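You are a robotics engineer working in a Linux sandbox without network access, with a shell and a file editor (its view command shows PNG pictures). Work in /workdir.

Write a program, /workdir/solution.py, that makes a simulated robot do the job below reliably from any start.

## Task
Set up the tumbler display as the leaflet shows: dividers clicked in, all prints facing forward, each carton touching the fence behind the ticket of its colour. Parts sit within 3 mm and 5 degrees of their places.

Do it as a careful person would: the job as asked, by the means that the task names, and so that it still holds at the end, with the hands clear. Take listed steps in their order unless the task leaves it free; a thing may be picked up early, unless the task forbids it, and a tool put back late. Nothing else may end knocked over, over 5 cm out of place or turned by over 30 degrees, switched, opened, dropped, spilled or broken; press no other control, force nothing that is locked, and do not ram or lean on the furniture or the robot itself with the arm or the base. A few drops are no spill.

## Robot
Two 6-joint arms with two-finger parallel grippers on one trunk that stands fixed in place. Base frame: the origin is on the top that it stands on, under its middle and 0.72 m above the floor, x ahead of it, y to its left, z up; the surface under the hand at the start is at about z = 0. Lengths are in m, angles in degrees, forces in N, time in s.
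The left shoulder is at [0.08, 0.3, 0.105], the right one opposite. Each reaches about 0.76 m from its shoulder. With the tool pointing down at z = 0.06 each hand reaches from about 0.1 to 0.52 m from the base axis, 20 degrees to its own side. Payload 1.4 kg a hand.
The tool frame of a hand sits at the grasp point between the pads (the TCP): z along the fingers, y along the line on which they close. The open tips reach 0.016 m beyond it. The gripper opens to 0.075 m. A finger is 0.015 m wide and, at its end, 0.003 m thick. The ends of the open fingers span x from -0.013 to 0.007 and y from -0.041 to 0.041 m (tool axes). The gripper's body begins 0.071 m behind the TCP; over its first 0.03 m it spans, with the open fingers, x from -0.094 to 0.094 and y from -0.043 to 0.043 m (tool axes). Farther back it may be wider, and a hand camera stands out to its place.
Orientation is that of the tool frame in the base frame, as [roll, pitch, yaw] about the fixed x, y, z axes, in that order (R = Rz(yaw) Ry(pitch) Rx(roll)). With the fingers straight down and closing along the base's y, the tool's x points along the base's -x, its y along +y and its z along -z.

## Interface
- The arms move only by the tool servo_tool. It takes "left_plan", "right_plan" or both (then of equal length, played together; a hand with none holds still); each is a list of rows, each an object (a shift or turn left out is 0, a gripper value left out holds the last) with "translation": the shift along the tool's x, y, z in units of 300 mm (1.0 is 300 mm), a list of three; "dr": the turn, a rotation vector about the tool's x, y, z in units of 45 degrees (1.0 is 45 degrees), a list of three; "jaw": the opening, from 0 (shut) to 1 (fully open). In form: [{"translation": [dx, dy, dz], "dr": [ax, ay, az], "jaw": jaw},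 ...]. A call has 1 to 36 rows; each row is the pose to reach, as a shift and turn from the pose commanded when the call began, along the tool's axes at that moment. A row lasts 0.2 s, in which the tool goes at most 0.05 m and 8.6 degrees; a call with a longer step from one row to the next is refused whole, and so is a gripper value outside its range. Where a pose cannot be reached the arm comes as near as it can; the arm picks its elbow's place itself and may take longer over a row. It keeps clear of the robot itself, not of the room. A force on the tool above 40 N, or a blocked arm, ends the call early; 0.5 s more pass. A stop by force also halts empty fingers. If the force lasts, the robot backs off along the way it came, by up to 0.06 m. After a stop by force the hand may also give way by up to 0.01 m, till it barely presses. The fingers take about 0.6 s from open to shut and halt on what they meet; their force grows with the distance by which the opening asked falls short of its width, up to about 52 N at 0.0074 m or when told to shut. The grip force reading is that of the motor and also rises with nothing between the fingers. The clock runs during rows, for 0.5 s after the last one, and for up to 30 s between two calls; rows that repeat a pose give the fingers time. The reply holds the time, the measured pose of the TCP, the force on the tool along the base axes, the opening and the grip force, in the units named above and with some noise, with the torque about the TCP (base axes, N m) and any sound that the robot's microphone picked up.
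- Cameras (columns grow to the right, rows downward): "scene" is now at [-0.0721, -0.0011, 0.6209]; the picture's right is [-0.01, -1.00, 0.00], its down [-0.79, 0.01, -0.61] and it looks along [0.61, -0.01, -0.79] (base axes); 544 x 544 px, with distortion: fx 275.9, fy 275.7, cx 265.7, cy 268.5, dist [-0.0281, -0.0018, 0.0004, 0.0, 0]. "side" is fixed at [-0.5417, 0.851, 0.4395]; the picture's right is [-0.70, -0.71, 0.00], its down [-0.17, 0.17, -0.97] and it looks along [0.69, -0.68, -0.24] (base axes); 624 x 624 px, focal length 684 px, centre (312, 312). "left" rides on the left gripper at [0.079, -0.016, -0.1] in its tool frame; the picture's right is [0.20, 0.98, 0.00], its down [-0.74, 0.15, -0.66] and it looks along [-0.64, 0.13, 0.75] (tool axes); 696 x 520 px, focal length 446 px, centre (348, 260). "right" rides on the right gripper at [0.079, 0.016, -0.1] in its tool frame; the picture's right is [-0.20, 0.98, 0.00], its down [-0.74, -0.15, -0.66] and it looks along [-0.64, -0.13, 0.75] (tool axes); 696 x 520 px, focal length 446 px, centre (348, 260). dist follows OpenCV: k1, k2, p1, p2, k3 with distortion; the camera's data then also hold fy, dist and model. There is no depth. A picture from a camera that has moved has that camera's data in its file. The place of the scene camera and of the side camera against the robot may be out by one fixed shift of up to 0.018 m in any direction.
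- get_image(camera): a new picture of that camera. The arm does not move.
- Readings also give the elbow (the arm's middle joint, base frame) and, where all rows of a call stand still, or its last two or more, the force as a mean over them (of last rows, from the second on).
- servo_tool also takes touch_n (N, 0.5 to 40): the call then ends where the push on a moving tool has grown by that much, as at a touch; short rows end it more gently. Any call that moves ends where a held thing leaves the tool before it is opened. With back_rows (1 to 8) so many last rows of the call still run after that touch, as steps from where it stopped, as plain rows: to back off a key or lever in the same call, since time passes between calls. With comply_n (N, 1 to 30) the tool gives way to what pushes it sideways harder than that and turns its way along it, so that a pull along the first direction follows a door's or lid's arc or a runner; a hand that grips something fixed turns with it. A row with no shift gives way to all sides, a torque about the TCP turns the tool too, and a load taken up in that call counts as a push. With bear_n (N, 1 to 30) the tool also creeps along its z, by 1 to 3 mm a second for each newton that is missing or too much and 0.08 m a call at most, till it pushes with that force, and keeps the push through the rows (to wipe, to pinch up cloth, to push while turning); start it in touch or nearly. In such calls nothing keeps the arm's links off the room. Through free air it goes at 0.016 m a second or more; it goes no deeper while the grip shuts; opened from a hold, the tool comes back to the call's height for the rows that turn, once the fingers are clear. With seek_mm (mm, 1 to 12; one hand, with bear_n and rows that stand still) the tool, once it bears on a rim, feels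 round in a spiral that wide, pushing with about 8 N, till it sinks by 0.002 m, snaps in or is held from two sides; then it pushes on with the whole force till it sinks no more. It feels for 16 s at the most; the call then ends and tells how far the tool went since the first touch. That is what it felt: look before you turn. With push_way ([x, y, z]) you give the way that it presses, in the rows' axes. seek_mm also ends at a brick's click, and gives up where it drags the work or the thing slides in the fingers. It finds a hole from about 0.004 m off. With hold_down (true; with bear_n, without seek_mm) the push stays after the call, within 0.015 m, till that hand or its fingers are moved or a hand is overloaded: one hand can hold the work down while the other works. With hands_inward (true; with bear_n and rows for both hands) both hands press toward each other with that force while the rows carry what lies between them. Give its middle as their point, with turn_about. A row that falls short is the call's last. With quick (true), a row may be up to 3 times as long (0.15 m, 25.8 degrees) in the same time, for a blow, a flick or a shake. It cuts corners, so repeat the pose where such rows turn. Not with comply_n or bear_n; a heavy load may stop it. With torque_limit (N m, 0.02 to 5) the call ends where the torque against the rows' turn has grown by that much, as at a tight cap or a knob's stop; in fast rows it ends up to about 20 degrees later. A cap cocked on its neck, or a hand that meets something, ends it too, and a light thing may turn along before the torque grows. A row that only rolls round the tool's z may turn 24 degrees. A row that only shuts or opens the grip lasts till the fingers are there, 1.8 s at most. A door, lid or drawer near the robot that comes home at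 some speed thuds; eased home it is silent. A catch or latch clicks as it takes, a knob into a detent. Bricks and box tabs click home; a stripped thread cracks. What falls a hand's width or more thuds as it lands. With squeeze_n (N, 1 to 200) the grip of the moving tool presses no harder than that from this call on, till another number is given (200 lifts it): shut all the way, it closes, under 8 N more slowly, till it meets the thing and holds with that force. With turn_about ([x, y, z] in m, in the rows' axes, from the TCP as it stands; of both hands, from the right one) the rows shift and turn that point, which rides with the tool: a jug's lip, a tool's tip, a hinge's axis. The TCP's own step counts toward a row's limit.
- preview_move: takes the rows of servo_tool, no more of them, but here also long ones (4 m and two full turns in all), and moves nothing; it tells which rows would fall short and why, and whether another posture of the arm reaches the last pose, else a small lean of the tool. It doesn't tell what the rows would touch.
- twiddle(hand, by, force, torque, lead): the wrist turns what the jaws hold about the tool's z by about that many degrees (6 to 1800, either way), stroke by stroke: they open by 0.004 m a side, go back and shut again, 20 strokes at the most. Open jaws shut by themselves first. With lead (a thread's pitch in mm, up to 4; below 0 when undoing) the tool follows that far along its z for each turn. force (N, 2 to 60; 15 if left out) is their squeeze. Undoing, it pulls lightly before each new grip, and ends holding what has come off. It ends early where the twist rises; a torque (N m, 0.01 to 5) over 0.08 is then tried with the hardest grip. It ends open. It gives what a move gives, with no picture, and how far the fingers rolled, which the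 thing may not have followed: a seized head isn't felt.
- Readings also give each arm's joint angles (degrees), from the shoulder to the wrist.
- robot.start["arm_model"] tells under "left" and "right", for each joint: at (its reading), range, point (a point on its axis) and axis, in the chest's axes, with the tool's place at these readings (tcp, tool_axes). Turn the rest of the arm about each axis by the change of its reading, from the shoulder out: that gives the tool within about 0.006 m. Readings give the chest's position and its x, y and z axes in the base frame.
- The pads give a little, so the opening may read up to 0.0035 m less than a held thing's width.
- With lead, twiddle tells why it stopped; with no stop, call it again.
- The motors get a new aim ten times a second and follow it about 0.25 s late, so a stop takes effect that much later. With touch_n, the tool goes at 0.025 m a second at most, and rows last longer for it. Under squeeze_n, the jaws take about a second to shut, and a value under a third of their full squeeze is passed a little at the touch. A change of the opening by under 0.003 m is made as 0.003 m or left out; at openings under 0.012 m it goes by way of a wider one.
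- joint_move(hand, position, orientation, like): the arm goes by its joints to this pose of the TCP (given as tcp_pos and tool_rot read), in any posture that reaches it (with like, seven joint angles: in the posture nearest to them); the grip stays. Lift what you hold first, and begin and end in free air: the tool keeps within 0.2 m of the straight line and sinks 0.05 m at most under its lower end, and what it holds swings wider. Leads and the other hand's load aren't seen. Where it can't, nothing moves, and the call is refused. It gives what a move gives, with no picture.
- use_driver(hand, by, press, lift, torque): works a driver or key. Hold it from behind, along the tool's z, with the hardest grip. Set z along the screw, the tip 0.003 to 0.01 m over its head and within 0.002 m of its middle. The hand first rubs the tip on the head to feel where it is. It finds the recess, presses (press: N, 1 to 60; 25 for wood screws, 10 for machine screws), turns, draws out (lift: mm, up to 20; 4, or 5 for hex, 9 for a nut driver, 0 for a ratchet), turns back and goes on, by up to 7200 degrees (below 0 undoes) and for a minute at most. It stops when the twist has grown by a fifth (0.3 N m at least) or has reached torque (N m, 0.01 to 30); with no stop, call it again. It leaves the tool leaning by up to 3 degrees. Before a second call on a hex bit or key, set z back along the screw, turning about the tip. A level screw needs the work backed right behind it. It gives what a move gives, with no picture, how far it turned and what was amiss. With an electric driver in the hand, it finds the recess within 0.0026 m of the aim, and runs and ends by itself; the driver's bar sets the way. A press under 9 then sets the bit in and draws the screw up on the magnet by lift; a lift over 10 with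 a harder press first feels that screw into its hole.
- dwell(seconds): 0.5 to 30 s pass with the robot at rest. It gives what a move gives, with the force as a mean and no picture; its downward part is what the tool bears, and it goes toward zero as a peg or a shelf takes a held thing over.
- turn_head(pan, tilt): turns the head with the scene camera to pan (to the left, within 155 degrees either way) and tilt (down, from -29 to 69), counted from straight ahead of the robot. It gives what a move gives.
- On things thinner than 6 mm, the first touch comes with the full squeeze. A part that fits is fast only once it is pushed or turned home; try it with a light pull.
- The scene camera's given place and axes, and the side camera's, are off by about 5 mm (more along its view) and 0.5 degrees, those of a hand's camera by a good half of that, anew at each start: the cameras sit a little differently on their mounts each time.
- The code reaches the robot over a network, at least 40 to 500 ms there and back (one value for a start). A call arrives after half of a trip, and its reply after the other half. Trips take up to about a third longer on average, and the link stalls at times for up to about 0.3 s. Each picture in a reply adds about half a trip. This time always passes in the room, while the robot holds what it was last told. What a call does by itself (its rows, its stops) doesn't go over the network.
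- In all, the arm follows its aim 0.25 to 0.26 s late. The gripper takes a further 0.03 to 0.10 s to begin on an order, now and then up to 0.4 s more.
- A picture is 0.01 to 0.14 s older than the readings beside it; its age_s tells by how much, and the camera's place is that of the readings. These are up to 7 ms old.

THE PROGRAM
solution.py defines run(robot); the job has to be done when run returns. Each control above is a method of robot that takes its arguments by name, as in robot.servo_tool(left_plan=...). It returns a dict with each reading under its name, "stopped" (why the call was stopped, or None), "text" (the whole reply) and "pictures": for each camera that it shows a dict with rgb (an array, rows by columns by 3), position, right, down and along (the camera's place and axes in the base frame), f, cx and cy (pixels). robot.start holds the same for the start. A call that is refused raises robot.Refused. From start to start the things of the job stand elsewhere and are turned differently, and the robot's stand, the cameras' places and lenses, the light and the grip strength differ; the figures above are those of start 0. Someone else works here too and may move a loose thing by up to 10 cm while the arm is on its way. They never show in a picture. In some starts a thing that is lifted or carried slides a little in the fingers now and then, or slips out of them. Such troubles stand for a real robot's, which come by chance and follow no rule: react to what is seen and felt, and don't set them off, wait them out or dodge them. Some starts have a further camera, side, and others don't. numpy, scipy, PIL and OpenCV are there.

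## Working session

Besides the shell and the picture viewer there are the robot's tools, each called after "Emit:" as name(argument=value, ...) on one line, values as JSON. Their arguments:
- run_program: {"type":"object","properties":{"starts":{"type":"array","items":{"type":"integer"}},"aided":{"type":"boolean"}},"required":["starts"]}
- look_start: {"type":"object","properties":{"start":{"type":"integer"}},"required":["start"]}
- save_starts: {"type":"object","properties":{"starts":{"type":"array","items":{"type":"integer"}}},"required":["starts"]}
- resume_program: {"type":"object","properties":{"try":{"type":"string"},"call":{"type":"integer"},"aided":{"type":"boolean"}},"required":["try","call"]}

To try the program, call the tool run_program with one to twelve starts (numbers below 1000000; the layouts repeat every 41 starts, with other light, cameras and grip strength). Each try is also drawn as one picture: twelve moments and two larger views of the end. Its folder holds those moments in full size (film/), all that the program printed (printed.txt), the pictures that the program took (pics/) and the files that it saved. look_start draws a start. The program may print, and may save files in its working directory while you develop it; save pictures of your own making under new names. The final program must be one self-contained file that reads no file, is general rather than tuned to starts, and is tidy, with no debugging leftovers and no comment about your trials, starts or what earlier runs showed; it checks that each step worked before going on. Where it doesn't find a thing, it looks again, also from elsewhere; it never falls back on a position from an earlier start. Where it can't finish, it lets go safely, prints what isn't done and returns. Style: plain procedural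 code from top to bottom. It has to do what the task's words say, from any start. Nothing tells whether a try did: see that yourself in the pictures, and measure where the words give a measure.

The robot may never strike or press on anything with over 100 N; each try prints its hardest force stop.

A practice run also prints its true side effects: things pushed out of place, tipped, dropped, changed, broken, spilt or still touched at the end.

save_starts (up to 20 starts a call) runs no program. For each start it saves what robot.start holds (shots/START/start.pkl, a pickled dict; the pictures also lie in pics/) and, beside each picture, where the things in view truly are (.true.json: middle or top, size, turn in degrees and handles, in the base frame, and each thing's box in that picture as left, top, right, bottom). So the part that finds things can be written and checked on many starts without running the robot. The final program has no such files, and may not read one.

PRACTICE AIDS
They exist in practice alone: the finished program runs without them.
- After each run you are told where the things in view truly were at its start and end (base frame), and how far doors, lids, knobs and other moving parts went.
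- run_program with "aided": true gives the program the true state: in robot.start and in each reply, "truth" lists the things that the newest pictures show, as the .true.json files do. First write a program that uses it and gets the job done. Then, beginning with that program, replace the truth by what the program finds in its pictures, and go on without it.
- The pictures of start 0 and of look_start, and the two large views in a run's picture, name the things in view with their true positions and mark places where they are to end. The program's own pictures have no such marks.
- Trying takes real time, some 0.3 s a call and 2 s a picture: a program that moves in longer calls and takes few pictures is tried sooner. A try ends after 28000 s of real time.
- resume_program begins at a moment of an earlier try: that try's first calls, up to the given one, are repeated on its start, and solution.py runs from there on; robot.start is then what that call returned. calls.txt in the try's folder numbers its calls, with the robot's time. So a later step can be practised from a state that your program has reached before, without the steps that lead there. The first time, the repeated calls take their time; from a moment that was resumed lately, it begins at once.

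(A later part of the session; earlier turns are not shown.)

```bash
cd /workdir; cat src/g_grasps.py src/h_parts.py
```

```text
# ---------------------------------------------------------------- choosing grasps

# The steps of the leaflet: each part with its place along the deck, in mm.
LANES = {'yellow': -66, 'pink': 0, 'blue': 66}
STEPS = ([('header', 0)] + [('divider', x) for x in (-99, -33, 33, 99)] + [('fence', 0)]
         + [(kind, x) for kind in ('carton', 'ticket') for x in LANES.values()])
# For each kind of thing, in m and degrees: the opening to come with and to let go with, how far the hand stands
# back, how far it lifts, the length of the foot, its depth in the deck, the tilt and lean to go in with and how
# deep, by how many mm and degrees it may seem off its place in the end, and the opening to pinch its edges.
HANDLING = {
    'header': dict(opening=0.03, loose=0.016, back=0.06, lift=0.027, foot=0.21, depth=0.031, tilt=4.5, lean=5,
                   deep=0.006, within=(3, 3, 4, 5, 2, 3)),
    'divider': dict(opening=0.022, loose=0.014, back=0.045, lift=0.035, foot=0.08, depth=0.01, tilt=6, lean=7,
                    deep=0.006, within=(4, 4, 5, 7, 5, 5), wide=0.072),
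    'fence': dict(opening=0.022, loose=0.012, back=0.04, lift=0.035, foot=0.21, depth=0.011, tilt=5, lean=5,
                  deep=0.006, within=(3, 3, 4, 9, 2, 3), wide=0.052),
    'ticket': dict(opening=0.02, loose=0.012, back=0.035, lift=0.035, foot=0.048, depth=0.011, tilt=7, lean=17,
                   deep=0.003, within=(3, 3, 4, 9, 5, 5), wide=0.062),
    'carton': dict(opening=0.075, loose=0.07, back=0.06, lift=0.03, foot=0.056, depth=0.0, tilt=9, lean=2.5,
                   within=(4.5, 2.4, 3, 5, 5, 4.5)),
    'deck': dict(opening=0.036, loose=0.03, back=0.04, lift=0.0)}
PRESS = {'divider': 26}
NARROW = 0.009


def homes(kind, x):
    """The place of a part on the deck; a plain part may go in either way round."""
    y, rim = {'header': (72, 38), 'divider': (8, 18), 'fence': (-52, 18), 'ticket': (-75, 18), 'carton': (-22.5, 18)}[kind]
    turns = {'divider': [90, -90], 'fence': [0, 180]}.get(kind, [0])
    return place(x * MM, y * MM, np.array(turns) * DEG, rim * MM - HANDLING[kind]['depth'])


def parts_for(kind, x):
    """The parts that are still to be set and would do for a step."""
    return [name for name, thing in THINGS.items() if thing['kind'] == kind and not thing.get('done')
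            and LANES.get(thing.get('colour'), x) == x]


def grasp_set(kind):
    """Poses of the tool on a thing, how much each is disliked, and the way back from it in the tool's axes.
    The deck is held by its ridge. The hand comes to the header's sides and to a ticket's corners from aside."""
    tilts = np.arange(-60, 61, 7.5)
    if kind == 'header':
        spots = [(x, 160, a) for x in np.linspace(-75, 75, 5) for a in tilts]
        spots += [(k * 80, z, k * a) for k in (-1, 1) for z in (65, 80, 100, 130, 160) for a in np.arange(25, 101, 10)]
    else:
        xs, zs = {'divider': (np.arange(-24, 25, 12), [38]), 'fence': (np.arange(-82.5, 83, 16.5), [34]),
                  'carton': ([0], [107, 92]), 'ticket': ([-6, 0, 6], [37]), 'deck': (np.arange(-90, 91, 30), [38])}[kind]
        spots = [(x, z - 6 * abs(np.sin(a * DEG)) * (kind != 'deck'), a) for x in xs for z in zs for a in tilts]
        spots += [(k * 24, 35, k * a) for k in (-1, 1) for a in (30, 35, 40) if kind == 'ticket']
        spots += [(0, 70, k * 90) for k in (-1, 1) if kind == 'carton']
    faces = np.arange(0, 360, 90 if kind == 'carton' else 180) * DEG
    poses = np.array([shift(y=RIDGE[1][1] * MM * (kind == 'deck')) @ turn(2, face) @ shift(x * MM, 0, z * MM)
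                      @ turn(1, np.pi + a * DEG) for x, z, a in spots for face in faces])
    best = {'header': 35, 'fence': 45}.get(kind, 0)
    dislike = [abs(abs(x) - best) / SIZE[kind][0] + (a / 70) ** 2 * (0.2 if kind == 'header' else 1) for x, _, a in spots]
    body = hand_balls('right', 0)[FINGERS:] * (1, 0, 1, 1)
    free = gap(carry(poses, body[:, :3]), body[:, 3], [box(np.eye(4), SIZE[kind])]) > 0.003
    away = np.tile([0, 0, -HANDLING[kind]['back']], (len(poses), 1))
    aside = np.abs(poses[:, 0, 3]) > {'header': 0.078, 'ticket': 0.02}.get(kind, 1)
    away[aside] = poses[aside, 0, :3] * np.sign(poses[aside, :1, 3]) * (HANDLING[kind]['back'] - 0.005)
    deep = (kind == 'carton') & (poses[:, 2, 3] < 0.095)
    away[deep, 2] -= 0.012
    dislike = np.repeat(dislike, len(faces)) + 0.55 * aside * (kind == 'ticket') - 0.3 * deep
    return poses[free], dislike[free], shift(*away[free].T)


GRASPS = {kind: grasp_set(kind) for kind in HANDLING}


def entering(kind, end, side, at, tilt=1.0, lean=1.0):
    """The pose of a part against its place. It tilts to one end and leans to one side, so that one corner of its
    foot is the lowest; that corner is this far from where it is to end."""
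    how = HANDLING[kind]
    corner = shift(end * how['foot'] / 2)
    return (corner @ shift(*at) @ turn(0, -side * lean * how['lean'] * DEG)
            @ turn(1, end * tilt * how['tilt'] * DEG) @ inv(corner))


# A ticket goes in leaning forward, for the hand has no room before the cartons. Then the opened
# fingers stand it up, so that it drops home: they are where they would hold it in this pose.
TICKET_GUIDE = shift(0, -0.0025, 0.04) @ turn(0, 22 * DEG) @ shift(z=-0.03)
# The poses of the tool from which it nudges a plate upright, how much each is disliked, and the opening to come with.
FENCE_SPOTS = [(x, a, face) for x in np.linspace(-0.099, 0.099, 13) for a in (-0.5, -0.25, 0, 0.25, 0.5) for face in (0, np.pi)]
NUDGES = {'ticket': (TICKET_GUIDE @ GRASPS['ticket'][0], GRASPS['ticket'][1], 0.02),
          'fence': (np.array([shift(x, -0.009, 0.028) @ turn(0, 33 * DEG) @ turn(2, face) @ shift(z=0.007 * abs(a))
                              @ turn(1, np.pi + a) @ shift(z=-0.016) for x, a, face in FENCE_SPOTS]),
                    np.array([3 * abs(x) + a * a for x, a, _ in FENCE_SPOTS]), 0)}


def taking(kind, T):
    """The poses that the tool passes to take a thing at T, for each grasp."""
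    G = T @ GRASPS[kind][0]
    return np.stack([G, G @ GRASPS[kind][2], shift(z=HANDLING[kind]['lift']) @ G])


def setting(kind, T, grasps=None):
    """The poses that the tool passes to set a part into its place T, for each grasp."""
    if kind == 'carton':
        above = shift(z=0.06) @ T @ entering(kind, 1, 1, (0.003, 0.008, 0), lean=0)
    else:
        above = T @ entering(kind, 1, -1, (0, 0, 0.03 + HANDLING[kind]['depth']), 0, kind == 'ticket')
    seated, (G, _, away) = T @ TICKET_GUIDE if kind == 'ticket' else T, grasps or GRASPS[kind]
    return np.stack([seated @ G, seated @ G @ away, above @ G])


def ease(hand, poses, opening, boxes, press=0, leeway=0):
    """How easily the arm takes all poses along the first axis, and presses down in the first with a force:
    from 0 (just) to 1; below 0 it can't. In the later ones, where the hand stands back or lifts, the tool may lean."""
    q = ik(hand, poses)
    q[1, ..., 3] -= np.clip(q[1, ..., 3] - 75 * DEG, 0, 8 * DEG)
    q[2:, ..., 3] -= np.clip(q[2:, ..., 3] - 83 * DEG, 0, 4 * DEG)
    score = np.minimum((slack(q - ARMS[hand]['bias']).min(0) - 1) / 20, 1)
    some = score > 0
    if press and some.any():
        aim = q[0, some] - press * jacobian(hand, q[0, some])[:, 2] / STIFFNESS
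        room = clearance(hand, aim, hand_balls(hand, 0)[FINGERS:], ROOM[1:], False) / 0.015
        score[some] = np.minimum(score[some], np.minimum(slack(aim - ARMS[hand]['bias']) / 10 + 0.2, room))
    if boxes and some.any():
        balls = hand_balls(hand, opening)
        body = clearance(hand, q[:, some], balls[FINGERS:], boxes, False, leeway) / 0.015
        fingers = (gap(carry(poses[:, some], balls[:FINGERS, :3]), balls[:FINGERS, 3], boxes) + 0.002) / 0.005
        score[some] = np.minimum(score[some], np.minimum(body, fingers).min(0))
    return score


def off_base(hand, tools, opening):
    """How far the fingers at these poses, as the motors read them, are from what the robot keeps free round its base."""
    balls = hand_balls(hand, opening)[:FINGERS]
    centres = carry(fk(hand, motor_angles(hand, ik(hand, tools))), balls[:, :3]) - BASE[hand]
    return (norm(centres[..., :2], axis=-1) - balls[:, 3]).min(-1) - 0.061


def ease_to_take(hand, kind, T, boxes):
    """How easily a hand takes a thing at T, for each grasp. For a ticket, it may come close to the arm's own base."""
    poses = taking(kind, T)
    if kind != 'ticket':
        return ease(hand, poses, HANDLING[kind]['opening'], boxes)
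    room = off_base(hand, poses[0], NARROW) + 0.008 * (np.abs(GRASPS[kind][0][:, 0, 3]) > 0.02)
    return np.minimum(ease(hand, poses, HANDLING[kind]['opening'], boxes, leeway=0.008), room / 0.02)


def grasp_scores(name, sources, places):
    """For each hand, each pair of a source and a place, and each grasp: how well it brings a part there."""
    kind = THINGS[name]['kind']
    boxes, how = obstacles(name), HANDLING[kind]
    both = np.array([np.minimum(ease_to_take(hand, kind, sources[:, None], boxes),
                                ease(hand, setting(kind, places[:, None]), how['loose'], boxes, PRESS.get(kind)))
                     for hand in HANDS])
    tried = THINGS[name].setdefault('tried', np.zeros((2, 1, both.shape[-1])))
    return np.where(both > 0, np.sqrt(np.abs(both)) - 0.5 * GRASPS[kind][1] - tried, -np.inf)


def best_grasp(name, places):
    """The score, hand, grasp and place with which a part gets most easily to one of these places (base frame)."""
    scores = grasp_scores(name, pose_of(name)[None], places)
    hand, k, grasp = np.unravel_index(scores.argmax(), scores.shape)
    return scores.max(), HANDS[hand], grasp, k


# ---------------------------------------------------------------- taking and setting the parts
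# The thing 'place' is where the held part is to go: on the deck, or back in its rack.

GENTLE = 9


def lose(name):
    THINGS[name]['lost'] = True
    raise Trouble(f'the {name} is not where it was')


def lies(name):
    return THINGS[name]['on'] is None and pose_of(name)[2, 2] < 0.5


def upright(name):
    """A thing's pose, but for the lean of a small plate in its slot: closing fingers take that out."""
    T = pose_of(name)
    return T if name == 'header' or lies(name) else place(*T[:2, 3], yaw_of(T), T[2, 3])


def spare_base(hand, goal, opening):
    """Shifts a pose of the tool along the pads, by as little as keeps the fingers off the arm's own base."""
    along = np.cross(goal[:3, 1], (0, 0, 1))
    goals = shift(*np.outer(along * np.sign(along @ (goal[:3, 3] - BASE[hand])), np.arange(11) * MM)) @ goal
    return goals[np.minimum(off_base(hand, goals, opening), 0.001).argmax()]


def close_on(hand, name, chosen, thickness):
    """Comes up to a thing, looking as it goes, and grips it with the chosen grasp. Gives that grasp's pose."""
    kind, base = THINGS[name]['kind'], THINGS[name]['on']
    grasp, _, away = (part[chosen] for part in GRASPS[kind])
    opening = HANDLING[kind]['opening']
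    if kind == 'ticket' and off_base(hand, upright(name) @ grasp, opening) < 0.003:
        opening = NARROW
    approach(hand, upright(name) @ grasp @ away, name, opening)
    doubt(name, IN_SLOT if base else ON_TABLE)
    for ahead in (0.5, 0):
        if name not in look([hand], *[base] * bool(base), name) and (ahead or not base):
            lose(name)
        ARMS[hand]['away'] = shift(*away[:3, 3] * (1 - ahead))
        goals = [upright(name) @ grasp @ shift(*away[:3, 3] * k) for k in (ahead + 0.4, ahead)]
        if glide(hand, [spare_base(hand, goal, opening) for goal in goals]):
            raise Trouble(f'the hand met something on its way to the {name}')
    stop = all(grip(hand, 0, GENTLE if kind == 'carton' else 200) for _ in range(2))
    DEV.say('  gripped', ARMS[hand]['width'], f(inv(pose_of(name) @ grasp) @ pose_of(hand)))  #D
    if stop or not max(EMPTY, thickness - 0.0035) < ARMS[hand]['width'] < thickness + 0.002:
        grip(hand, opening)
        lose(name)
    return grasp


def let_go(hand, opening):
    """Opens the fingers and draws the hand back the way it came."""
    grip(hand, opening)
    away, ARMS[hand]['away'] = ARMS[hand]['away'], None
    glide(hand, [pose_of(hand) @ away])


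def in_lane(name):
    """Tells whether this is a carton that is down in its lane."""
    if name not in CARTONS:
        return False
    miss = twist(inv(pose_of('deck') @ homes('carton', LANES[THINGS[name]['colour']])[0]) @ pose_of(name))
    return (np.abs(miss) < (0.01, 0.05, 0.03, 0.25, 0.25, 0.25)).all()


def take(hand, name, chosen):
    """Takes a part with this grasp and lifts it out."""
    kind = THINGS[name]['kind']
    THINGS[name]['tried'][HANDS.index(hand), 0, chosen] += 0.15 * (kind != 'carton')
    grasp = close_on(hand, name, chosen, SIZE[kind][1] * MM)
    start = upright(name)
    lift = 0.006 if in_lane(name) else HANDLING[kind]['lift'] + (THINGS[name]['on'] == 'deck') * 0.02
    x, _, z, _, pitch, _ = twist(inv(grasp) @ inv(start) @ pose_of(hand))
    held = grasp @ shift(x, 0, z) @ turn(1, pitch)
    seat = (THINGS[name]['on'], THINGS[name]['at']) if THINGS[name]['on'] and kind != 'carton' else None
    set_thing(name, hand, inv(held), [0] * 6, retries=0, seat=seat)
    if glide(hand, [shift(z=lift) @ start @ held]):
        raise Trouble(f'the {name} did not come out')
    slid(name, (2.5, 0.3, 2.5, 0.5, 2, 0.5))
    look([hand], name)


def tool_for(name, T):
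    """The tool's pose with a held part at the pose T against its place."""
    return pose_of('place') @ T @ inv(THINGS[name]['at'])


def put(hand, name, stages, end=0, step=0.003):
    """Takes a held part through stages against its place: a pose each, and the force (N)
    with which the middle or an end of its foot is to push there."""
    foot, stages = pose_of('place') @ shift(end * HANDLING[THINGS[name]['kind']]['foot'] / 2), stages[:1] + stages
    stop = glide(hand, [tool_for(name, T) for T, _ in stages], step, [push(force, foot) for _, force in stages], angle=1.2)
    if stop:
        raise Trouble(f'with the {name}: {stop}')


def offset(name, end=0):
    """Where the middle or an end of a part's foot is against its place, and how it is turned."""
    corner = shift(end * HANDLING[THINGS[name]['kind']]['foot'] / 2)
    return twist(inv(pose_of('place') @ corner) @ pose_of(name) @ corner)


def measure(eyes, name, end=0):
    """Looks at a part and at what it is to go into, and gives its offset."""
    base = THINGS['place']['on']
    if THINGS[name]['on'] in HANDS:
        slid(name, IN_HAND)
    found = look(eyes, base, name)
    for thing in (base, name):
        if thing not in found and thing not in look({*eyes, 'scene'}, thing):
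            lose(thing)
    DEV.say('  offset', f(offset(name, end)), 'sd', f(np.sqrt(np.diag(doubt_between(name, base, pose_of(name))))), [ARMS[h]['force'] for h in HANDS if riders_of(h)])  #D
    DEV.check(name)  #D
    return offset(name, end)


def observe(hand, name):
    """Brings the other hand to where it sees a held part at its place. Gives the cameras to look with."""
    watching = watch(other(hand), name, THINGS['place']['on'])
    return [other(hand)] * watching + [hand] + ['scene'] * (name == 'header' or not watching)


def feel(hand, name, end, pose_for, at, way, mark, most, load=0.0, peck=0.0):
    """Slides a corner of a held part from a point along a way, bearing down with a load (N), until it has passed
    a mark on that way or holds against the most push. Gives where it got to, and whether it was held. With a
    peck (N) the corner is pressed down wherever it catches, and counts as held only if it then sinks."""
    way, force = np.array(way), 0.0
    if peck:
        put(hand, name, [(pose_for(at), (0, 0, -peck))], end)
    start = now = offset(name, end)[:3]
    for _ in range(36):
        here = at + way * ((now - at) @ way)
        put(hand, name, [(pose_for(here + 0.0015 * way), force * way - (0, 0, load))], end)
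        before, now = now, offset(name, end)[:3]
        gone = (now - before) @ way
        DEV.trail.append(np.r_[now / MM, force])  #D
        if peck and (now[2] < max(start[2], before[2] - 0.0006) or force > 1.2):
            here = at + way * ((now - at) @ way - 0.0005 * force)
            put(hand, name, [(pose_for(here), -0.4 * way - (0, 0, peck))], end)
            DEV.trail.append(np.r_[offset(name, end)[:3] / MM, -peck])  #D
            if offset(name, end)[2] < start[2] - 0.0017:
                DEV.felt(way, start, True)  #D
                return offset(name, end)[:3], True
        force = max(0.0, force + 0.5 * (gone < 0.0007) - 0.4 * (gone > 0.0025))
        if force > most or now @ way > mark:
            break
    DEV.felt(way, start, force > most and not peck)  #D
    return now, force > most and not peck


def bearable(name, end):
    """The pushes (N) along a held plate and down that a corner of its foot takes without its turning in the fingers."""
    x, _, z = inv(THINGS[name]['at'])[:3, 3]
    return np.clip(0.22 / z, 1.4, 2.4), np.clip(0.25 / abs(end * HANDLING[THINGS[name]['kind']]['foot'] / 2 - x), 2, 3.5)


def find_slot(hand, name):
    """Lowers one corner of a held plate beside its slot, and feels for the slot and then for its end.
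    The place is moved to where it was felt. Gives that end and the side that the plate leans to."""
    kind, goal, rim = THINGS[name]['kind'], THINGS['place']['at'], THINGS['place']['depth']
    ways = [(end, side) for end in (-1, 1) for side in (-1, 1) if kind != 'ticket' or side < 0]
    q = ik(hand, np.array([[tool_for(name, entering(kind, *way, (0, 0, z))) for way in ways] for z in (rim + 0.02, rim - 0.005)]))
    room = np.minimum(clearance(hand, q, hand_balls(hand, 0.004), obstacles()) / MM, slack(q)).min(0)
    liking = [2 * bearable(name, end)[1] + 2 * end * goal[1, 0] - 3 * side * goal[1, 1] * (kind == 'fence') for end, side in ways]
    end, side = ways[(np.minimum(room, 12) + liking - 20 * (room < 0)).argmax()]
    DEV.say('  ways', g(room), end, side, g(bearable(name, end)))  #D
    pose_for, inset = partial(entering, kind, end, side), 0.005 - 0.002 * (end * goal[1, 0] < -0.5)
    along, down = bearable(name, end)
    approach(hand, tool_for(name, pose_for((-end * inset, -side * 0.003, rim + 0.03))), 'place')
    eyes = observe(hand, name)
    for back in (0.0035, 0.005, 0.0025, 0.0065):
        measure(eyes, name, end)
        at = np.array([-end * inset, -side * back, rim + 0.007])
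        glide(hand, [tool_for(name, pose_for(at + (0, 0, z))) for z in (0.006, 0.003)], 0.005)
        measure(eyes, name, end)
        settle(hand, tool_for(name, pose_for(at)), (pose_of('place') @ shift(end * HANDLING[kind]['foot'] / 2))[:3, 3] + (0, 0, at[2]))
        top, rests = feel(hand, name, end, pose_for, at, (0, 0, -1), 0.006 - rim, 1.4)
        at[2] = top[2] - 0.001
        now, sunk = feel(hand, name, end, pose_for, at, (0, side, 0), 0.005, 3.4, 1.3, down) if rests else (top, False)
        if sunk and abs(now[1]) < 0.0045:
            at[1:] = now[1], top[2] - HANDLING[kind]['deep']
            now, stops = feel(hand, name, end, pose_for, at, (end, 0, 0), 0.009, along, 0.8)
            put(hand, name, [(pose_for((now[0], *at[1:])), (0, 0, -1.5))], end)
            now = offset(name, end)[:3]
            DEV.say('  felt', f(now - (0, 0, rim)), 'top', f(top - (0, 0, rim)), stops)  #D
            if stops and now[2] < top[2] - 0.0012:
                THINGS['place']['at'] = goal @ shift(end * max(end * now[0] - 0.0008, -0.0025), now[1], top[2] - rim)
                return end, side
        glide(hand, [shift(z=rim + 0.014 - offset(name, end)[2]) @ pose_of(hand)], 0.005)
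    raise Trouble(f'the {name} does not find its slot')


def check_seat(name, across=np.inf):
    """Takes a close look at a part that was set in, and a second one if it seems off. Tells whether it sits right,
    and no farther to one side than given."""
    kind, thing, looks = THINGS[name]['kind'], THINGS[name], 0
    limits = np.array(HANDLING[kind]['within']) * np.repeat([MM, DEG], 3)
    facing = ANYHOW if kind == 'carton' else FACE_ON
    set_thing('place', thing['on'], thing['home'], [0] * 6)
    thing['at'] = thing['home']
    for hand in best_eyes(name, facing) * 2:
        set_thing(name, thing['on'], thing['home'], (3, 7, 0.5, 0.5, 0.5, 3) if kind == 'carton' else (1, 0.7, 3, 3.5, 1.5, 0.4))
        if inspect(name, [hand], facing):
            DEV.say('  seat', name, f(offset(name)))  #D
            DEV.check(name)  #D
            right = (np.abs(offset(name)) <= limits).all() and abs(offset(name)[0]) < across
            looks += 1
            if right or looks == 2:
                return right
    return False if looks else lose(name)


def release(hand, name, across=np.inf):
    """Lets a part go in its place and checks that it sits there."""
    set_thing(name, THINGS['place']['on'], THINGS[name]['home'], IN_SLOT)
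    let_go(hand, HANDLING[THINGS[name]['kind']]['loose'])
    if not check_seat(name, across):
        raise Trouble(f'the {name} does not sit right')


def insert(hand, name):
    """Sets a held plate into its slot and presses it home; a divider must click."""
    kind, rim = THINGS[name]['kind'], THINGS['place']['depth']
    ARMS[hand]['heard'] = ''
    end, side = find_slot(hand, name)
    force = (end * 0.8 * bearable(name, end)[0], 0, -1.5)
    put(hand, name, [(entering(kind, end, side, (end * 0.001, 0, rim - deep), tilt, lean), force)
                     for deep, tilt, lean in ((0.006, 1, 1), (0.006, 1, 0), (0.008, 0, 0))] + [(np.eye(4), (0, 0, -2))], end)
    DEV.say('  level', f(offset(name)))  #D
    if max(offset(name, end)[2] for end in (-1, 1)) > rim - 0.001:
        raise Trouble(f'the {name} sticks on the rim of its slot')
    clicks, before = kind == 'divider' and THINGS['place']['on'] == 'deck', 2
    for force in (12, 18, 24, 30, 35) if clicks else (4, 7, 11):
        put(hand, name, [(np.eye(4), (0, 0, -before)), (np.eye(4), (0, 0, -force))])
        DEV.say('  press', force, f(offset(name)), ARMS[hand]['force'], [x for x in ARMS[hand]['heard'].splitlines() if 'heard' in x])  #D
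        before, home = force, 'snap' in ARMS[hand]['heard'] if clicks else offset(name)[2] < 0.001
        if home:
            break
    put(hand, name, [(np.eye(4), (0, 0, -force)) for force in (before, 1, 0)], step=0.006)
    if not home and (clicks or offset(name)[2] > rim / 2):
        raise Trouble(f'the {name} does not go home')
    release(hand, name)


def top_of(hand, name):
    """How far forward the top of a seated plate leans in the play of its slot, as a hand's camera sees it;
    NaN if it doesn't."""
    thing = THINGS[name]
    set_thing(name, thing['on'], thing['home'], (0.7, 0.4, 0.4, 4.2, 0.3, 0.3))
    found = name in look([hand], thing['on'], name)
    top = inv(thing['home']) @ thing['at'] @ shift(z=SIZE[thing['kind']][2] * MM)
    DEV.say('  lean', name, found, g(-top[1, 3] / MM), ARMS[hand]['width'])  #D
    DEV.check(name)  #D
    return -top[1, 3] if found else np.nan


def leans(name):
    """Looks along a seated plate from two places. Tells whether it leans by nearly all of its play; for the fence,
    which the cartons back, only forward counts."""
    tops = []
    for hand in np.repeat(best_eyes(name, EDGE_ON), 2):
        if len(tops) < 2:
            park(other(hand))
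            top = top_of(hand, name) if watch(hand, name, THINGS[name]['on'], facing=EDGE_ON) else np.nan
            tops += [] if np.isnan(top) else [top]
    top = sum(tops) / max(1, len(tops))
    return top > 0.0012 if name == 'fence' else abs(top) > 0.002


def tip_ticket(hand, name, guide):
    """Rocks a ticket between the opened fingers, so that it drops home, and leans it back as far as it goes.
    Then the hand stands still and the fingers close by small steps, until the ticket is just past upright.
    That draws its foot to the middle of the slot, where it can't lean far to either side."""
    ARMS[hand]['away'] = inv(guide) @ shift(z=0.03) @ guide
    swinging = shift(z=-0.096 - carry(guide, spots((-13, 7), [0], [16]))[:, 2].min()) @ guide
    for _ in range(5):
        for opening, y in ((0.013, 2.5), (0.013, -2.5), (0.013, 7), (0.013, 2.5), (0.024, -3.5)):
            if abs(ARMS[hand]['width'] - opening) > 0.002:
                grip(hand, opening)
            glide(hand, [pose_of('place') @ shift(z=0.125) @ turn(0, y / 96) @ swinging], 0.002)
        start = top_of(hand, name)
        if np.isnan(start):
            continue
        for opening in np.arange(23, 5, -1) * MM:
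            grip(hand, opening + 0.0042)
            grip(hand, opening)
            if top_of(hand, name) - start > 0.0037:
                break
        grip(hand, max(0.02, opening + 0.0042))
        if 0.0035 < top_of(hand, name) - start < 0.0049:
            break
    let_go(hand, ARMS[hand]['width'])


def nudge_plate(name):
    """Brings a hand to a plate that leans, and stands it up: a ticket between the opened fingers, the fence
    with the shut ones from the front, each time a little farther. Tells whether a hand gets there."""
    thing = THINGS[name]
    guides, dislike, opening = NUDGES[thing['kind']]
    tools = pose_of('place') @ guides
    eases = np.array([ease(hand, np.stack([tools, shift(z=0.03) @ tools]), opening, obstacles(name)) for hand in HANDS])
    if eases.max() <= 0:
        return False
    liking = eases - 0.5 * dislike + RANDOM.uniform(0, 0.15, eases.shape) - 0.2 * np.c_[[parked(hand) for hand in HANDS]]
    k, chosen = np.unravel_index(np.where(eases > 0, liking, -9).argmax(), eases.shape)
    hand, guide = HANDS[k], guides[chosen]
    DEV.say('NUDGE', name, hand, f(guide), eases.max())  #D
    park(other(hand))
    approach(hand, pose_of('place') @ shift(z=0.03) @ guide, name, opening)
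    ARMS[hand]['away'] = inv(guide) @ shift(0, -0.012 * (name == 'fence'), 0.03) @ guide
    advance = [(0, 0.0055 + 0.0015 * thing['nudges'], 0)] * (name == 'fence')
    for at in [(0, 0, 0.016), (0, 0, 0)] + advance:
        look([hand], thing['on'], name)
        goal = pose_of('place') @ shift(*at) @ guide
        settle(hand, goal, (goal @ shift(z=0.016))[:3, 3])
    thing['nudges'] += 1
    if name == 'fence':
        DEV.check(name)  #D
        let_go(hand, 0)
    else:
        tip_ticket(hand, name, guide)
    return True


def straighten(name):
    """Nudges a seated plate for as long as it leans in its slot, three times at the most. The fence is nudged once
    in any case, for the cartons leave it leaning forward."""
    thing = THINGS[name]
    while not check_seat(name) or name == 'fence' and not thing['nudges'] or leans(name):
        if thing['nudges'] >= 3 or not nudge_plate(name):
            print(f'The {name} may lean in its slot.')
            return


def insert_ticket(hand, name):
    """Puts a ticket's foot into its slot, then stands it up with the opened fingers, so that it drops home."""
    rim = THINGS['place']['depth']
    end, side = find_slot(hand, name)
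    put(hand, name, [(entering('ticket', end, side, (end * 0.001, 0, rim - 0.004), tilt), (end * 1.5, 0, -1.5))
                     for tilt in (1, 0, 0)], end)
    DEV.say('  level', f(offset(name)))  #D
    if max(offset(name, end)[2] for end in (-1, 1)) > rim - 0.0008:
        raise Trouble(f'the {name} sticks on the rim of its slot')
    put(hand, name, [(inv(pose_of('place')) @ pose_of(name), (0, 0, 0))])
    guide = TICKET_GUIDE @ inv(THINGS[name]['at'])
    set_thing(name, THINGS['place']['on'], THINGS[name]['home'], IN_SLOT)
    grip(hand, 0.008)
    tip_ticket(hand, name, guide)
    if not check_seat(name):
        straighten(name)
```

```bash
cd /workdir; cat src/i_cartons.py src/m_steps.py src/z_run.py
```

```text
# ---------------------------------------------------------------- the cartons


def free_places(name):
    """Poses for a carton on the bare table, clear of all else."""
    places = place(RANDOM.uniform(0.15, 0.48, 3000), RANDOM.uniform(-0.6, 0.6, 3000), RANDOM.uniform(-np.pi, np.pi, 3000))
    places = places[gap(carry(places, spots([0], [0], (10, 120))), 0.04, obstacles(name)[1:]) > 0.035]
    view, round_it = take_view('scene'), carry(places, spots((-55, 0, 55), (-55, 0, 55), [1]))
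    seen = visible(view, round_it.reshape(-1, 3)).reshape(-1, 9)
    bare = pixel(painted(view, ['table', 'wood']), project(view, carry(inv(pose_of(view['camera'])), round_it)))
    return places[(seen & ~bare).sum(1) < 2][:250]


def free_spot(name, goal):
    """A pose on the table to which a hand can bring a carton: one from which a hand can take it on to its goal,
    or without a goal, one that is out of the deck's way. Also gives the score of the worse of those grasps."""
    places = free_places(name)
    first = grasp_scores(name, pose_of(name)[None], places).max((0, 2))
    second = first if goal is None else np.maximum(grasp_scores(name, places, goal[None]).max((0, 2)), -3)
    far = norm(places[:, :2, 3] - pose_of('deck')[:2, 3], axis=1)
    k = (first + second + (8 * np.minimum(far, 0.45) if goal is None else -far)).argmax()
    return places[k], min(first[k], second[k])


def on_a_side(name, places):
    """Poses for a part that lies at these places, on one side or another."""
    return places @ LYING[kind_of(name)] @ turn(2, np.arange(len(places)) * (90 if name in CARTONS else 180) * DEG)


def look_at_held(hand, name):
    """Looks how a part sits in the fingers, ever more widely. Tells by how much it has swung there."""
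    before = THINGS[name]['at']
    for sizes in (IN_HAND, SWUNG, SWUNG):
        slid(name, sizes)
        if look([hand, 'scene'], name):
            break
    return norm(twist(inv(before) @ THINGS[name]['at'])[3:])


def set_down(hand, name, spot):
    """Puts a held carton on a spot of the table."""
    travel(hand, reach(hand, shift(z=0.04) @ spot @ inv(THINGS[name]['at'])))
    if look_at_held(hand, name) > 12 * DEG:
        raise Trouble(f'the {name} has swung in the fingers')
    if glide(hand, [shift(z=z) @ spot @ inv(THINGS[name]['at']) for z in (0.03, 0.004, -0.004)], 0.004):
        raise Trouble(f'the hand met something with the {name}')
    DEV.say('  set', f(inv(spot) @ pose_of(name)), ARMS[hand]['force'])  #D
    glide(hand, [pose_of(hand)])
    set_thing(name, None, shift(*(pose_of(name) - spot)[:2, 3]) @ spot, (4, 4, 0.1, 0, 0, 3))
    let_go(hand, HANDLING['carton']['loose'])
    if not look([hand, 'scene'], name):
        lose(name)


def move_carton(name, spot):
    _, hand, grasp, _ = best_grasp(name, spot[None])
    DEV.say('TURN', name, hand, f(spot))  #D
    park(other(hand))
    take(hand, name, grasp)
    set_down(hand, name, spot)


def make_room(name, within, aside):
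    """Moves the nearest carton that can be moved away from a thing, but for those set aside before.
    Tells whether there was one."""
    far = {carton: norm(pose_of(carton)[:2, 3] - pose_of(name)[:2, 3]) for carton in CARTONS}
    for carton in sorted(CARTONS, key=far.get):
        if THINGS[carton]['on'] is None and 0 < far[carton] < within and carton not in aside and not lies(carton):
            spot, score = free_spot(carton, None)
            if score > -1:
                aside.append(carton)
                move_carton(carton, spot)
                return True
    return False


def stand_up(name):
    """Stands a carton that has fallen over on its foot again. Where no grasp does that, it is first turned as it lies."""
    vote, aside = 0, []
    for hand in nearer_first(pose_of(name)[:3, 3]) * 2:
        if abs(vote) < 0.5 and inspect(name, [hand]):
            vote += read_ends(take_view(hand), name)
            DEV.say('  ends', name, vote)  #D
    if not vote:
        lose(name)
    if vote < 0:
        set_thing(name, None, upended(name), ON_TABLE, votes=np.zeros(4))
    for _ in range(5):
        spot, score = free_spot(name, None)
        if score > -0.2:
            return move_carton(name, spot)
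        places = free_places(name)
        lying = on_a_side(name, places)
        scores = np.minimum(grasp_scores(name, pose_of(name)[None], lying).max((0, 2)),
                            grasp_scores(name, lying, places[::-1]).max((0, 2)))
        if score > -1 and (aside or scores.max() < score + 0.2):
            return move_carton(name, spot)
        if scores.max() > -1:
            aside.append(name)
            move_carton(name, lying[scores.argmax()])
        elif not make_room(name, 0.2, aside):
            break
    raise Trouble(f'no hand can stand the {name} up')


def find_lane(hand, name):
    """Brings a held carton over its lane and lowers it between the dividers, one edge first."""
    pose_for = partial(entering, 'carton', 1, 1)
    approach(hand, tool_for(name, pose_for((0.011, 0.008, 0.075), lean=0)), 'place')
    eyes = observe(hand, name)
    measure(eyes, name)
    if THINGS[name]['votes'].argmax():
        raise Trouble(f'the {name} faces the wrong way')
    rim = 0.046
    for x in (-0.003, -0.006, 0, -0.009):
        glide(hand, [tool_for(name, pose_for((x, 0.008, z), lean=0)) for z in (0.062, 0.056)], 0.005)
        measure(eyes, name)
        settle(hand, tool_for(name, pose_for((x, 0.008, rim + 0.006), lean=0)), pose_of('place')[:3, 3] + (0, 0, 0.052))
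        put(hand, name, [(pose_for((x, 0.008, rim + z), tilt, 0), (0, 0, 0)) for x, z, tilt in
                         ((x, 0.006, 1), (x, -0.0045, 1), (0.004, -0.0055, 1), (0.004, -0.007, 0), (0.001, -0.008, 0))])
        at, rests = feel(hand, name, 0, partial(pose_for, tilt=0, lean=0), np.array([0.001, 0.008, rim]), (0, 0, -1), -0.03, 2)
        if not rests:
            glide(hand, [tool_for(name, pose_for((0, 0.008, z), 0)) for z in (0.027, 0.007)], 0.005)
            return eyes
        rim = np.clip(at[2], 0.039, 0.05)
    raise Trouble(f'the {name} does not find its lane')


def push_up(hand, name, x):
    """Feels for the deck under a held carton and then for the fence before it.
    One that is held by its sides would swing in the fingers, so it goes only just as far as the fence."""
    pose_for, at = partial(entering, 'carton', 0, 1, tilt=0), np.array([x, 0.008, 0.007])
    swings = abs(THINGS[name]['at'][1, 0]) > 0.5
    settle(hand, tool_for(name, pose_for(at)), pose_of('place')[:3, 3])
    at[2] = feel(hand, name, 0, pose_for, at, (0, 0, -1), 0.006, 1.4)[0][2] + 0.001
    at[1] = feel(hand, name, 0, pose_for, at, (0, -1, 0), 0.0018 if swings else 0.008, 2)[0][1]
    stages = [(0.001, 1, 0, 0.3), (0.002, 1, 0, 0.7)] if swings else [(0.001, 1, 1, 0.5), (0.002, 0, 0.5, 1), (0.002, 0, 0, 1)]
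    put(hand, name, [(pose_for(at - (0, 0, z), lean=lean), (0, -force, -down)) for z, lean, force, down in stages], step=0.002)
    DEV.say('  pushed', f(offset(name)))  #D
    DEV.check(name)  #D


def shelve(hand, name):
    """Stands a held carton in the middle of its lane and slides it up to the fence, foot first."""
    eyes, x = observe(hand, name) if in_lane(name) else find_lane(hand, name), 0
    THINGS['fence']['nudges'] = 0
    if measure(eyes, name)[2] > 0.022:
        raise Trouble(f'the {name} does not go down in its lane')
    for _ in range(4):
        push_up(hand, name, x)
        miss = measure(eyes, name)[0]
        if abs(miss) < 0.001:
            break
        x = np.clip(x - 0.5 * miss, -0.0015, 0.0015)
    THINGS[name]['seatings'] = THINGS[name].get('seatings', 0) + 1
    release(hand, name, 0.0024 if THINGS[name]['seatings'] < 3 else np.inf)


# ---------------------------------------------------------------- the steps


def held():
    """The hands that hold a part, each with that part."""
    return [(hand, name) for hand in HANDS for name in riders_of(hand)]


def ease_of_held(hand, name, places):
    """How easily a held part gets to each of these places with the grip that the hand has on it."""
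    kind, grasp = THINGS[name]['kind'], (inv(THINGS[name]['at'])[None], 0, ARMS[hand]['away'][None])
    if pinched(name):
        return ease_to_pinch(hand, name, places @ grasp[0]) * has_room(name, places)
    return ease(hand, setting(kind, places[:, None], grasp), HANDLING[kind]['loose'], obstacles(), PRESS.get(kind))[:, 0]


def set_in(hand, name, base, goal, depth):
    set_thing('place', base, goal, [0] * 6, depth=depth)
    THINGS[name].update(home=goal, nudges=0)
    park(other(hand))
    {'carton': shelve, 'ticket': insert_ticket}.get(THINGS[name]['kind'], insert)(hand, name)


def in_rack(hand, name):
    """The rack of a held plate, its place there and the depth of that slot; None if the hand can't bring it there."""
    for rack in [rack for rack, slots in RACKS.items() if name in slots]:
        places = RACKS[rack][name] @ turn(2, [0, np.pi])
        eases = ease_of_held(hand, name, pose_of(rack) @ places)
        if eases.max() > 0:
            return rack, places[eases.argmax()], SHAPES[rack]['blocks'][0][0][2] * MM - places[0, 2, 3]
    return None


def lay_down(hand, name):
    """Puts a held part on a free spot of the table; on its side, if it can't be stood there."""
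    look_at_held(hand, name)
    places = free_places(name)
    if ease_of_held(hand, name, places).max() <= 0:
        places = np.concatenate([places, on_a_side(name, places)])
    set_down(hand, name, places[ease_of_held(hand, name, places).argmax()])


def put_back(hand, name):
    """Puts a held part back: a plate in its rack if the hand gets there, else on the table."""
    DEV.say('PUT BACK', name)  #D
    if in_rack(hand, name):
        set_in(hand, name, *in_rack(hand, name))
    else:
        lay_down(hand, name)


def fetch(kind, x):
    """Takes a part for a step. A carton that no grasp brings straight to its place is turned on the table first."""
    goals, aside = homes(kind, x), []
    for turns in range(6):
        for name in parts_for(kind, x) * 3 * (kind == 'carton'):
            if not face_front(name):
                inspect(name, nearer_first(pose_of(name)[:3, 3]), FACE_ON)
                face_front(name)
        plans = {name: best_grasp(name, pose_of('deck') @ goals) for name in parts_for(kind, x)}
        name = max(plans, key=lambda name: plans[name][0] + 9 * (THINGS[name]['on'] == 'deck'))
        score, hand, chosen, _ = plans[name]
        if kind != 'carton' or in_lane(name) or score > 0.5 or turns == 5:
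            break
        spot, better = free_spot(name, pose_of('deck') @ goals[0])
        if better > score + 0.2:
            move_carton(name, spot)
        elif score > -1 or not make_room(name, 0.16, aside):
            break
    DEV.say('PLAN', name, x, score, hand, f(GRASPS[kind][0][chosen]))  #D
    if score < -1:
        raise Trouble(f'no hand can bring the {name} to its place')
    park(other(hand))
    take(hand, name, chosen)


def check_table():
    """Looks whether the loose things still stand where they were, and finds them again if they don't."""
    view = take_view('scene')
    for name in ['deck', 'leaflet stand'] + CARTONS:
        if name in THINGS and THINGS[name]['on'] is None and not locate(view, name):
            THINGS[name]['lost'] |= visible(view, carry(pose_of(name), marks_of(name, np.eye(4))[0][1])).mean() > 0.5
    survey()


def do_step(steps):
    """Does the first of these steps of the leaflet."""
    kind, x = steps[0]
    goals = homes(kind, x)
    check_table()
    for hand, name in held():
        if pinched(name):
            pass_on(hand, name)
    for name in filter(lies, parts_for(kind, x)):
        if kind in PINCHES and not held():
            pick_up(name, pose_of('deck') @ goals)
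    for hand, name in held():
        if kind == 'carton':
            face_front(name)
        THINGS[name]['retries'] += 1
        awkward = THINGS[name]['retries'] > 2 or ease_of_held(hand, name, pose_of('deck') @ goals).max() <= 0
        if name not in parts_for(kind, x) or awkward and (name in CARTONS or in_rack(hand, name)):
            put_back(hand, name)
    for name in parts_for(kind, x):
        if kind == 'ticket' and THINGS[name]['on'] == 'deck':
            straighten(name)
            return THINGS[name].update(done=steps[0])
    if not held():
        for name in filter(lies, CARTONS):
            stand_up(name)
        if kind == 'ticket' and len(riders_of('ticket rack')) == 3 and not read_tickets():
            for name in riders_of('ticket rack') + ['ticket rack']:
                del THINGS[name]
            raise Trouble('the tickets are not where they seemed to be')
        arrange(steps)
        fetch(kind, x)
    hand, name = held()[0]
    set_in(hand, name, 'deck', goals[ease_of_held(hand, name, pose_of('deck') @ goals).argmax()], HANDLING[kind]['depth'])
    THINGS[name].update(done=steps[0], home=goals[0])
    DEV.say('DONE', name, f(offset(name)))  #D


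def review(*kinds):
    """Looks over the parts of these kinds, and stands upright what leans. Gives the steps that have to be done again."""
    check_table()
    for kind in kinds:
        names = [name for name, thing in THINGS.items() if thing['kind'] == kind and thing.get('done')]
        for name in names if kind in NUDGES else ():
            straighten(name)
        wrong = [name for name in names if kind not in NUDGES and not check_seat(name)]
        DEV.say('REVIEW', kind, wrong)  #D
        if wrong:
            return [THINGS[name].pop('done') for name in wrong]
    return []


def get_clear(hand):
    """Takes a hand away from where it was working and parks it. It keeps what it holds, but for a carton in its lane."""
    arm = ARMS[hand]
    with suppress(Trouble):
        for name in riders_of(hand):
            rise = 0.018 - pose_of(name)[2, 3] if in_lane(name) else max(0.005, 0.06 - pose_of(name)[2, 3])
            glide(hand, [shift(z=rise) @ pose_of(hand)])
            if in_lane(name):
                set_thing(name, 'deck', inv(pose_of('deck')) @ pose_of(name), (3, 5, 3, 3, 3, 3))
        if not riders_of(hand) and arm['away'] is not None:
            let_go(hand, min(OPENING, arm['width'] + 0.015))
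    with suppress(Trouble):
        park(hand)


def back_in_seat(name):
    """Looks whether a lost plate is in the slot where it last was. An empty slot has its edges, but not its paint."""
    (base, seat), fell, looks = THINGS[name]['seat'], THINGS[name]['at'], []
    for hand in nearer_first(pose_of(base)[:3, 3]) * 3:
        if not riders_of(hand) and looks.count(False) < 2:
            park(other(hand))
            set_thing(name, base, seat, IN_SLOT)
            watching = watch(hand, name, base, facing=FACE_ON)
            set_thing(name, None, pose_of(name), ON_TABLE)
            if watching and look([hand], base):
                set_thing(name, base, seat, IN_SLOT)
                looks.append(shows_face(take_view(hand), name) and name in look([hand], name))
                DEV.say('  in seat', name, hand, looks)  #D
                if sum(looks) == 2:
                    return THINGS[name].update(lost=False)
    set_thing(name, None, fell, ON_TABLE)
    for hand in HANDS:
        park(hand)


def recover():
    """Gets the hands clear after something went wrong, and finds again what is lost."""
    WORLD['unknown'] = []
    for hand in sorted(HANDS, key=lambda hand: ARMS[hand]['away'] is not None):
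        get_clear(hand)
    for _, name in held():
        THINGS[name]['lost'] = False
        slid(name, SLID)
    for name, thing in list(THINGS.items()):
        if thing.get('lost') and thing['on'] is None and thing.get('seat'):
            back_in_seat(name)
    check_table()
    for name in [name for name, thing in THINGS.items() if thing.get('lost') and name not in missing()]:
        thing, hands = THINGS[name], nearer_first(pose_of(name)[:3, 3])
        doubt(name, (3, 1, 5, 5, 3, 1))
        thing['lost'] = not (inspect(name, hands) or inspect(name, hands[::-1]))
        if thing['lost'] and thing['on'] and thing['kind'] in TELLING and not thing.get('done'):
            set_thing(name, None, pose_of(name), ON_TABLE, seat=(thing['on'], thing['at']))
        if thing['lost'] and thing['on'] is None:
            lose(name)


def persist(action, *arguments):
    """Does something, and after trouble tries it again."""
    for attempt in range(8):
        try:
            if attempt:
                recover()
            return action(*arguments)
        except (Trouble, WORLD['robot'].Refused) as trouble:
            print('Trouble:', trouble)
            last = trouble
    raise Trouble(last)

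def set_up(steps):
    """Works off the steps. The display is looked over once the cartons are in, and again at the end."""
    for hand in HANDS:
        drive(hand, way_up(hand), 0.025, 7)
        calibrate(hand)
    persist(get_to_know)
    for _ in range(2 * len(STEPS)):
        persist(do_step, steps)
        if steps.pop(0)[0] == 'carton' and steps == STEPS[-3:]:
            steps[:0] = persist(review, 'carton', 'fence')
        if not steps:
            steps[:0] = persist(review, 'carton', 'header', 'fence', 'ticket', 'carton')
        if not steps:
            return
    raise Trouble('parts keep coming out of place')


def run(robot):
    begin(robot)
    steps = list(STEPS)
    try:
        set_up(steps)
        print('The display is set up.')
    except (Trouble, robot.Refused) as trouble:
        left = ', '.join(f'the {kind} at {x} mm' for kind, x in steps)
        print(f'Not done: {left or "the last check"} ({trouble}).')
    for action in (put_back, lay_down):
        with suppress(Trouble):
            persist(lambda: [action(hand, name) for hand, name in held()])
    for hand in HANDS:
        get_clear(hand)
```

```bash
cd /workdir; cat dev/cx.py; for r in 045 046 047 051; do echo == $r; python3 dev/cx.py $r; done 2>&1 | tail -80
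```

```text
import sys,re,glob
import numpy as np
def nums(s): return [float(x) for x in re.findall(r'-?\d+\.?\d*',s)]
rows=[]
for d in sorted(sum((glob.glob('/workdir/runs/%s*'%a) for a in sys.argv[1:]),[])):
    try: L=open(d+'/out.txt').read().splitlines()
    except Exception: continue
    L=[l for l in L if not l.startswith('    ')]
    for i,l in enumerate(L):
        if l.startswith('  pushed'):
            # previous measure
            j=i
            while not L[j].startswith('  offset'): j-=1
            m=re.match(r'  TRUE (\w+) carton in deck \[(.*?)\] believed \[(.*?)\] tilt (\S+) yaw (\S+)',L[j+1])
            if not m: continue
            lane={'yellow':-66,'pink':0,'blue':66}[m[1]]
            t,b=nums(m[2]),nums(m[3]); sd=nums(L[j].split('sd')[1])[:3]
            sides=[x for x in L[j:i] if x.startswith('  sides')]
            p=nums(l)
            k=i
            while k<len(L)-2 and not L[k].startswith('  seat'): k+=1
            m2=re.match(r'  TRUE (\w+) carton in deck \[(.*?)\] believed \[(.*?)\] tilt (\S+) yaw (\S+)',L[k+1])
            if not m2 or m2[1]!=m[1]: continue
            t2,b2=nums(m2[2]),nums(m2[3])
            print(d[-12:],m[1][:4],'meas err x %5.1f y %5.1f sd %.1f'%(b[0]-t[0],b[1]-t[1],sd[0]),'| pushed x %5.1f tilt %5.1f'%(p[0],p[4]),'| true x %5.1f y %4.1f yaw %s'%(t2[0]-lane,t2[1]+22.5,m2[5]),'| seat x %5.1f y %4.1f'%(b2[0]-lane,b2[1]+22.5),sides[0][8:] if sides else '')
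            rows.append((b[0]-t[0],p[0],p[4],t2[0]-lane,b2[0]-t2[0],b2[1]-t2[1]))
R=np.array(rows); print(len(R),'mean',R.mean(0).round(2),'sd',R.std(0).round(2)); print(np.corrcoef(R.T).round(2))
  avg = a.mean(axis, **keepdims_kw)
numpy/_core/_methods.py:136: RuntimeWarning: invalid value encountered in divide
  ret = um.true_divide(
numpy/lib/_function_base_impl.py:3057: RuntimeWarning: Degrees of freedom <= 0 for slice
  c = cov(x, y, rowvar, dtype=dtype)
numpy/lib/_function_base_impl.py:2914: RuntimeWarning: divide by zero encountered in divide
  c *= np.true_divide(1, fact)
numpy/lib/_function_base_impl.py:2914: RuntimeWarning: invalid value encountered in multiply
  c *= np.true_divide(1, fact)
0 mean nan sd nan
nan
== 046
/workdir/dev/cx.py:27: RuntimeWarning: Mean of empty slice.
  R=np.array(rows); print(len(R),'mean',R.mean(0).round(2),'sd',R.std(0).round(2)); print(np.corrcoef(R.T).round(2))
numpy/_core/_methods.py:144: RuntimeWarning: invalid value encountered in scalar divide
  ret = ret.dtype.type(ret / rcount)
numpy/_core/_methods.py:222: RuntimeWarning: Degrees of freedom <= 0 for slice
  ret = _var(a, axis=axis, dtype=dtype, out=out, ddof=ddof,
numpy/_core/_methods.py:180: RuntimeWarning: invalid value encountered in divide
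  arrmean = um.true_divide(arrmean, div, out=arrmean,
numpy/_core/_methods.py:214: RuntimeWarning: invalid value encountered in scalar divide
  ret = ret.dtype.type(ret / rcount)
numpy/lib/_function_base_impl.py:571: RuntimeWarning: Mean of empty slice.
  avg = a.mean(axis, **keepdims_kw)
numpy/_core/_methods.py:136: RuntimeWarning: invalid value encountered in divide
  ret = um.true_divide(
numpy/lib/_function_base_impl.py:3057: RuntimeWarning: Degrees of freedom <= 0 for slice
  c = cov(x, y, rowvar, dtype=dtype)
numpy/lib/_function_base_impl.py:2914: RuntimeWarning: divide by zero encountered in divide
  c *= np.true_divide(1, fact)
numpy/lib/_function_base_impl.py:2914: RuntimeWarning: invalid value encountered in multiply
  c *= np.true_divide(1, fact)
0 mean nan sd nan
nan
== 047
/workdir/dev/cx.py:27: RuntimeWarning: Mean of empty slice.
  R=np.array(rows); print(len(R),'mean',R.mean(0).round(2),'sd',R.std(0).round(2)); print(np.corrcoef(R.T).round(2))
numpy/_core/_methods.py:144: RuntimeWarning: invalid value encountered in scalar divide
  ret = ret.dtype.type(ret / rcount)
numpy/_core/_methods.py:222: RuntimeWarning: Degrees of freedom <= 0 for slice
  ret = _var(a, axis=axis, dtype=dtype, out=out, ddof=ddof,
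numpy/_core/_methods.py:180: RuntimeWarning: invalid value encountered in divide
  arrmean = um.true_divide(arrmean, div, out=arrmean,
numpy/_core/_methods.py:214: RuntimeWarning: invalid value encountered in scalar divide
  ret = ret.dtype.type(ret / rcount)
numpy/lib/_function_base_impl.py:571: RuntimeWarning: Mean of empty slice.
  avg = a.mean(axis, **keepdims_kw)
numpy/_core/_methods.py:136: RuntimeWarning: invalid value encountered in divide
  ret = um.true_divide(
numpy/lib/_function_base_impl.py:3057: RuntimeWarning: Degrees of freedom <= 0 for slice
  c = cov(x, y, rowvar, dtype=dtype)
numpy/lib/_function_base_impl.py:2914: RuntimeWarning: divide by zero encountered in divide
  c *= np.true_divide(1, fact)
numpy/lib/_function_base_impl.py:2914: RuntimeWarning: invalid value encountered in multiply
  c *= np.true_divide(1, fact)
0 mean nan sd nan
nan
== 051
051_start253 yell meas err x  -1.4 y  -0.3 sd 0.3 | pushed x   0.5 tilt  -0.4 | true x   1.1 y  0.1 yaw 0 | seat x   1.4 y  0.5 
051_start253 pink meas err x   0.0 y   0.9 sd 0.3 | pushed x  -0.6 tilt   0.2 | true x   1.4 y  0.2 yaw 0 | seat x   1.8 y  0.2 
051_start253 pink meas err x   0.4 y   0.4 sd 0.4 | pushed x   1.9 tilt  -0.3 | true x   1.4 y  0.2 yaw 0 | seat x   1.8 y  0.2 
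051_start253 blue meas err x  -0.6 y   2.4 sd 0.2 | pushed x   0.9 tilt   0.1 | true x   0.0 y -1.2 yaw 0 | seat x   1.0 y -0.3 
051_start253 pink meas err x  -0.3 y   0.0 sd 0.8 | pushed x  -0.1 tilt  -0.0 | true x  -0.8 y  0.0 yaw 0 | seat x  -0.1 y  0.4 
051_start285 yell meas err x   2.0 y  -0.6 sd 0.3 | pushed x   0.9 tilt  -0.3 | true x  -1.8 y -0.5 yaw 0 | seat x  -1.5 y  0.1 
051_start285 yell meas err x   2.4 y  -0.4 sd 0.3 | pushed x   1.3 tilt  -0.3 | true x  -1.8 y -0.5 yaw 0 | seat x  -1.5 y  0.1 
051_start285 pink meas err x  -0.3 y  -1.8 sd 1.9 | pushed x  -0.1 tilt  -0.1 | true x  -0.4 y -0.6 yaw 0 | seat x  -1.0 y  0.0 
051_start285 blue meas err x   1.8 y  -1.9 sd 0.7 | pushed x  -0.2 tilt  -0.1 | true x  -3.0 y -0.2 yaw 0 | seat x  -2.1 y  0.5 
051_start286 yell meas err x   1.5 y  -1.6 sd 0.3 | pushed x   0.5 tilt  -0.2 | true x  -0.8 y  0.6 yaw -1 | seat x  -0.7 y -0.6 
051_start286 pink meas err x   3.1 y  -0.5 sd 0.7 | pushed x   0.8 tilt  -0.0 | true x  -2.6 y -0.6 yaw 0 | seat x  -2.3 y -0.5 
051_start286 pink meas err x   3.3 y  -0.2 sd 1.1 | pushed x   0.5 tilt  -0.2 | true x  -2.6 y -0.6 yaw 0 | seat x  -2.3 y -0.5 
051_start286 blue meas err x   3.6 y   0.2 sd 0.6 | pushed x   0.6 tilt  -0.0 | true x  -3.5 y -0.1 yaw 0 | seat x  -3.0 y  0.5 
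051_start286 blue meas err x  -0.2 y   0.9 sd 1.2 | pushed x   0.4 tilt   0.1 | true x   0.7 y  0.9 yaw -1 | seat x   1.7 y  1.8 
051_start286 blue meas err x   1.6 y   0.5 sd 1.0 | pushed x   0.0 tilt  -0.1 | true x  -1.2 y -0.3 yaw 0 | seat x  -0.4 y  0.1 
15 mean [ 1.13  0.49 -0.11 -0.93  0.45  0.34] sd [1.53 0.62 0.17 1.57 0.39 0.5 ]
[[ 1.    0.2  -0.11 -0.86 -0.06 -0.16]
 [ 0.2   1.   -0.52  0.02 -0.02 -0.03]
 [-0.11 -0.52  1.    0.06  0.38  0.2 ]
 [-0.86  0.02  0.06  1.   -0.01 -0.1 ]
 [-0.06 -0.02  0.38 -0.01  1.    0.38]
 [-0.16 -0.03  0.2  -0.1   0.38  1.  ]]
```

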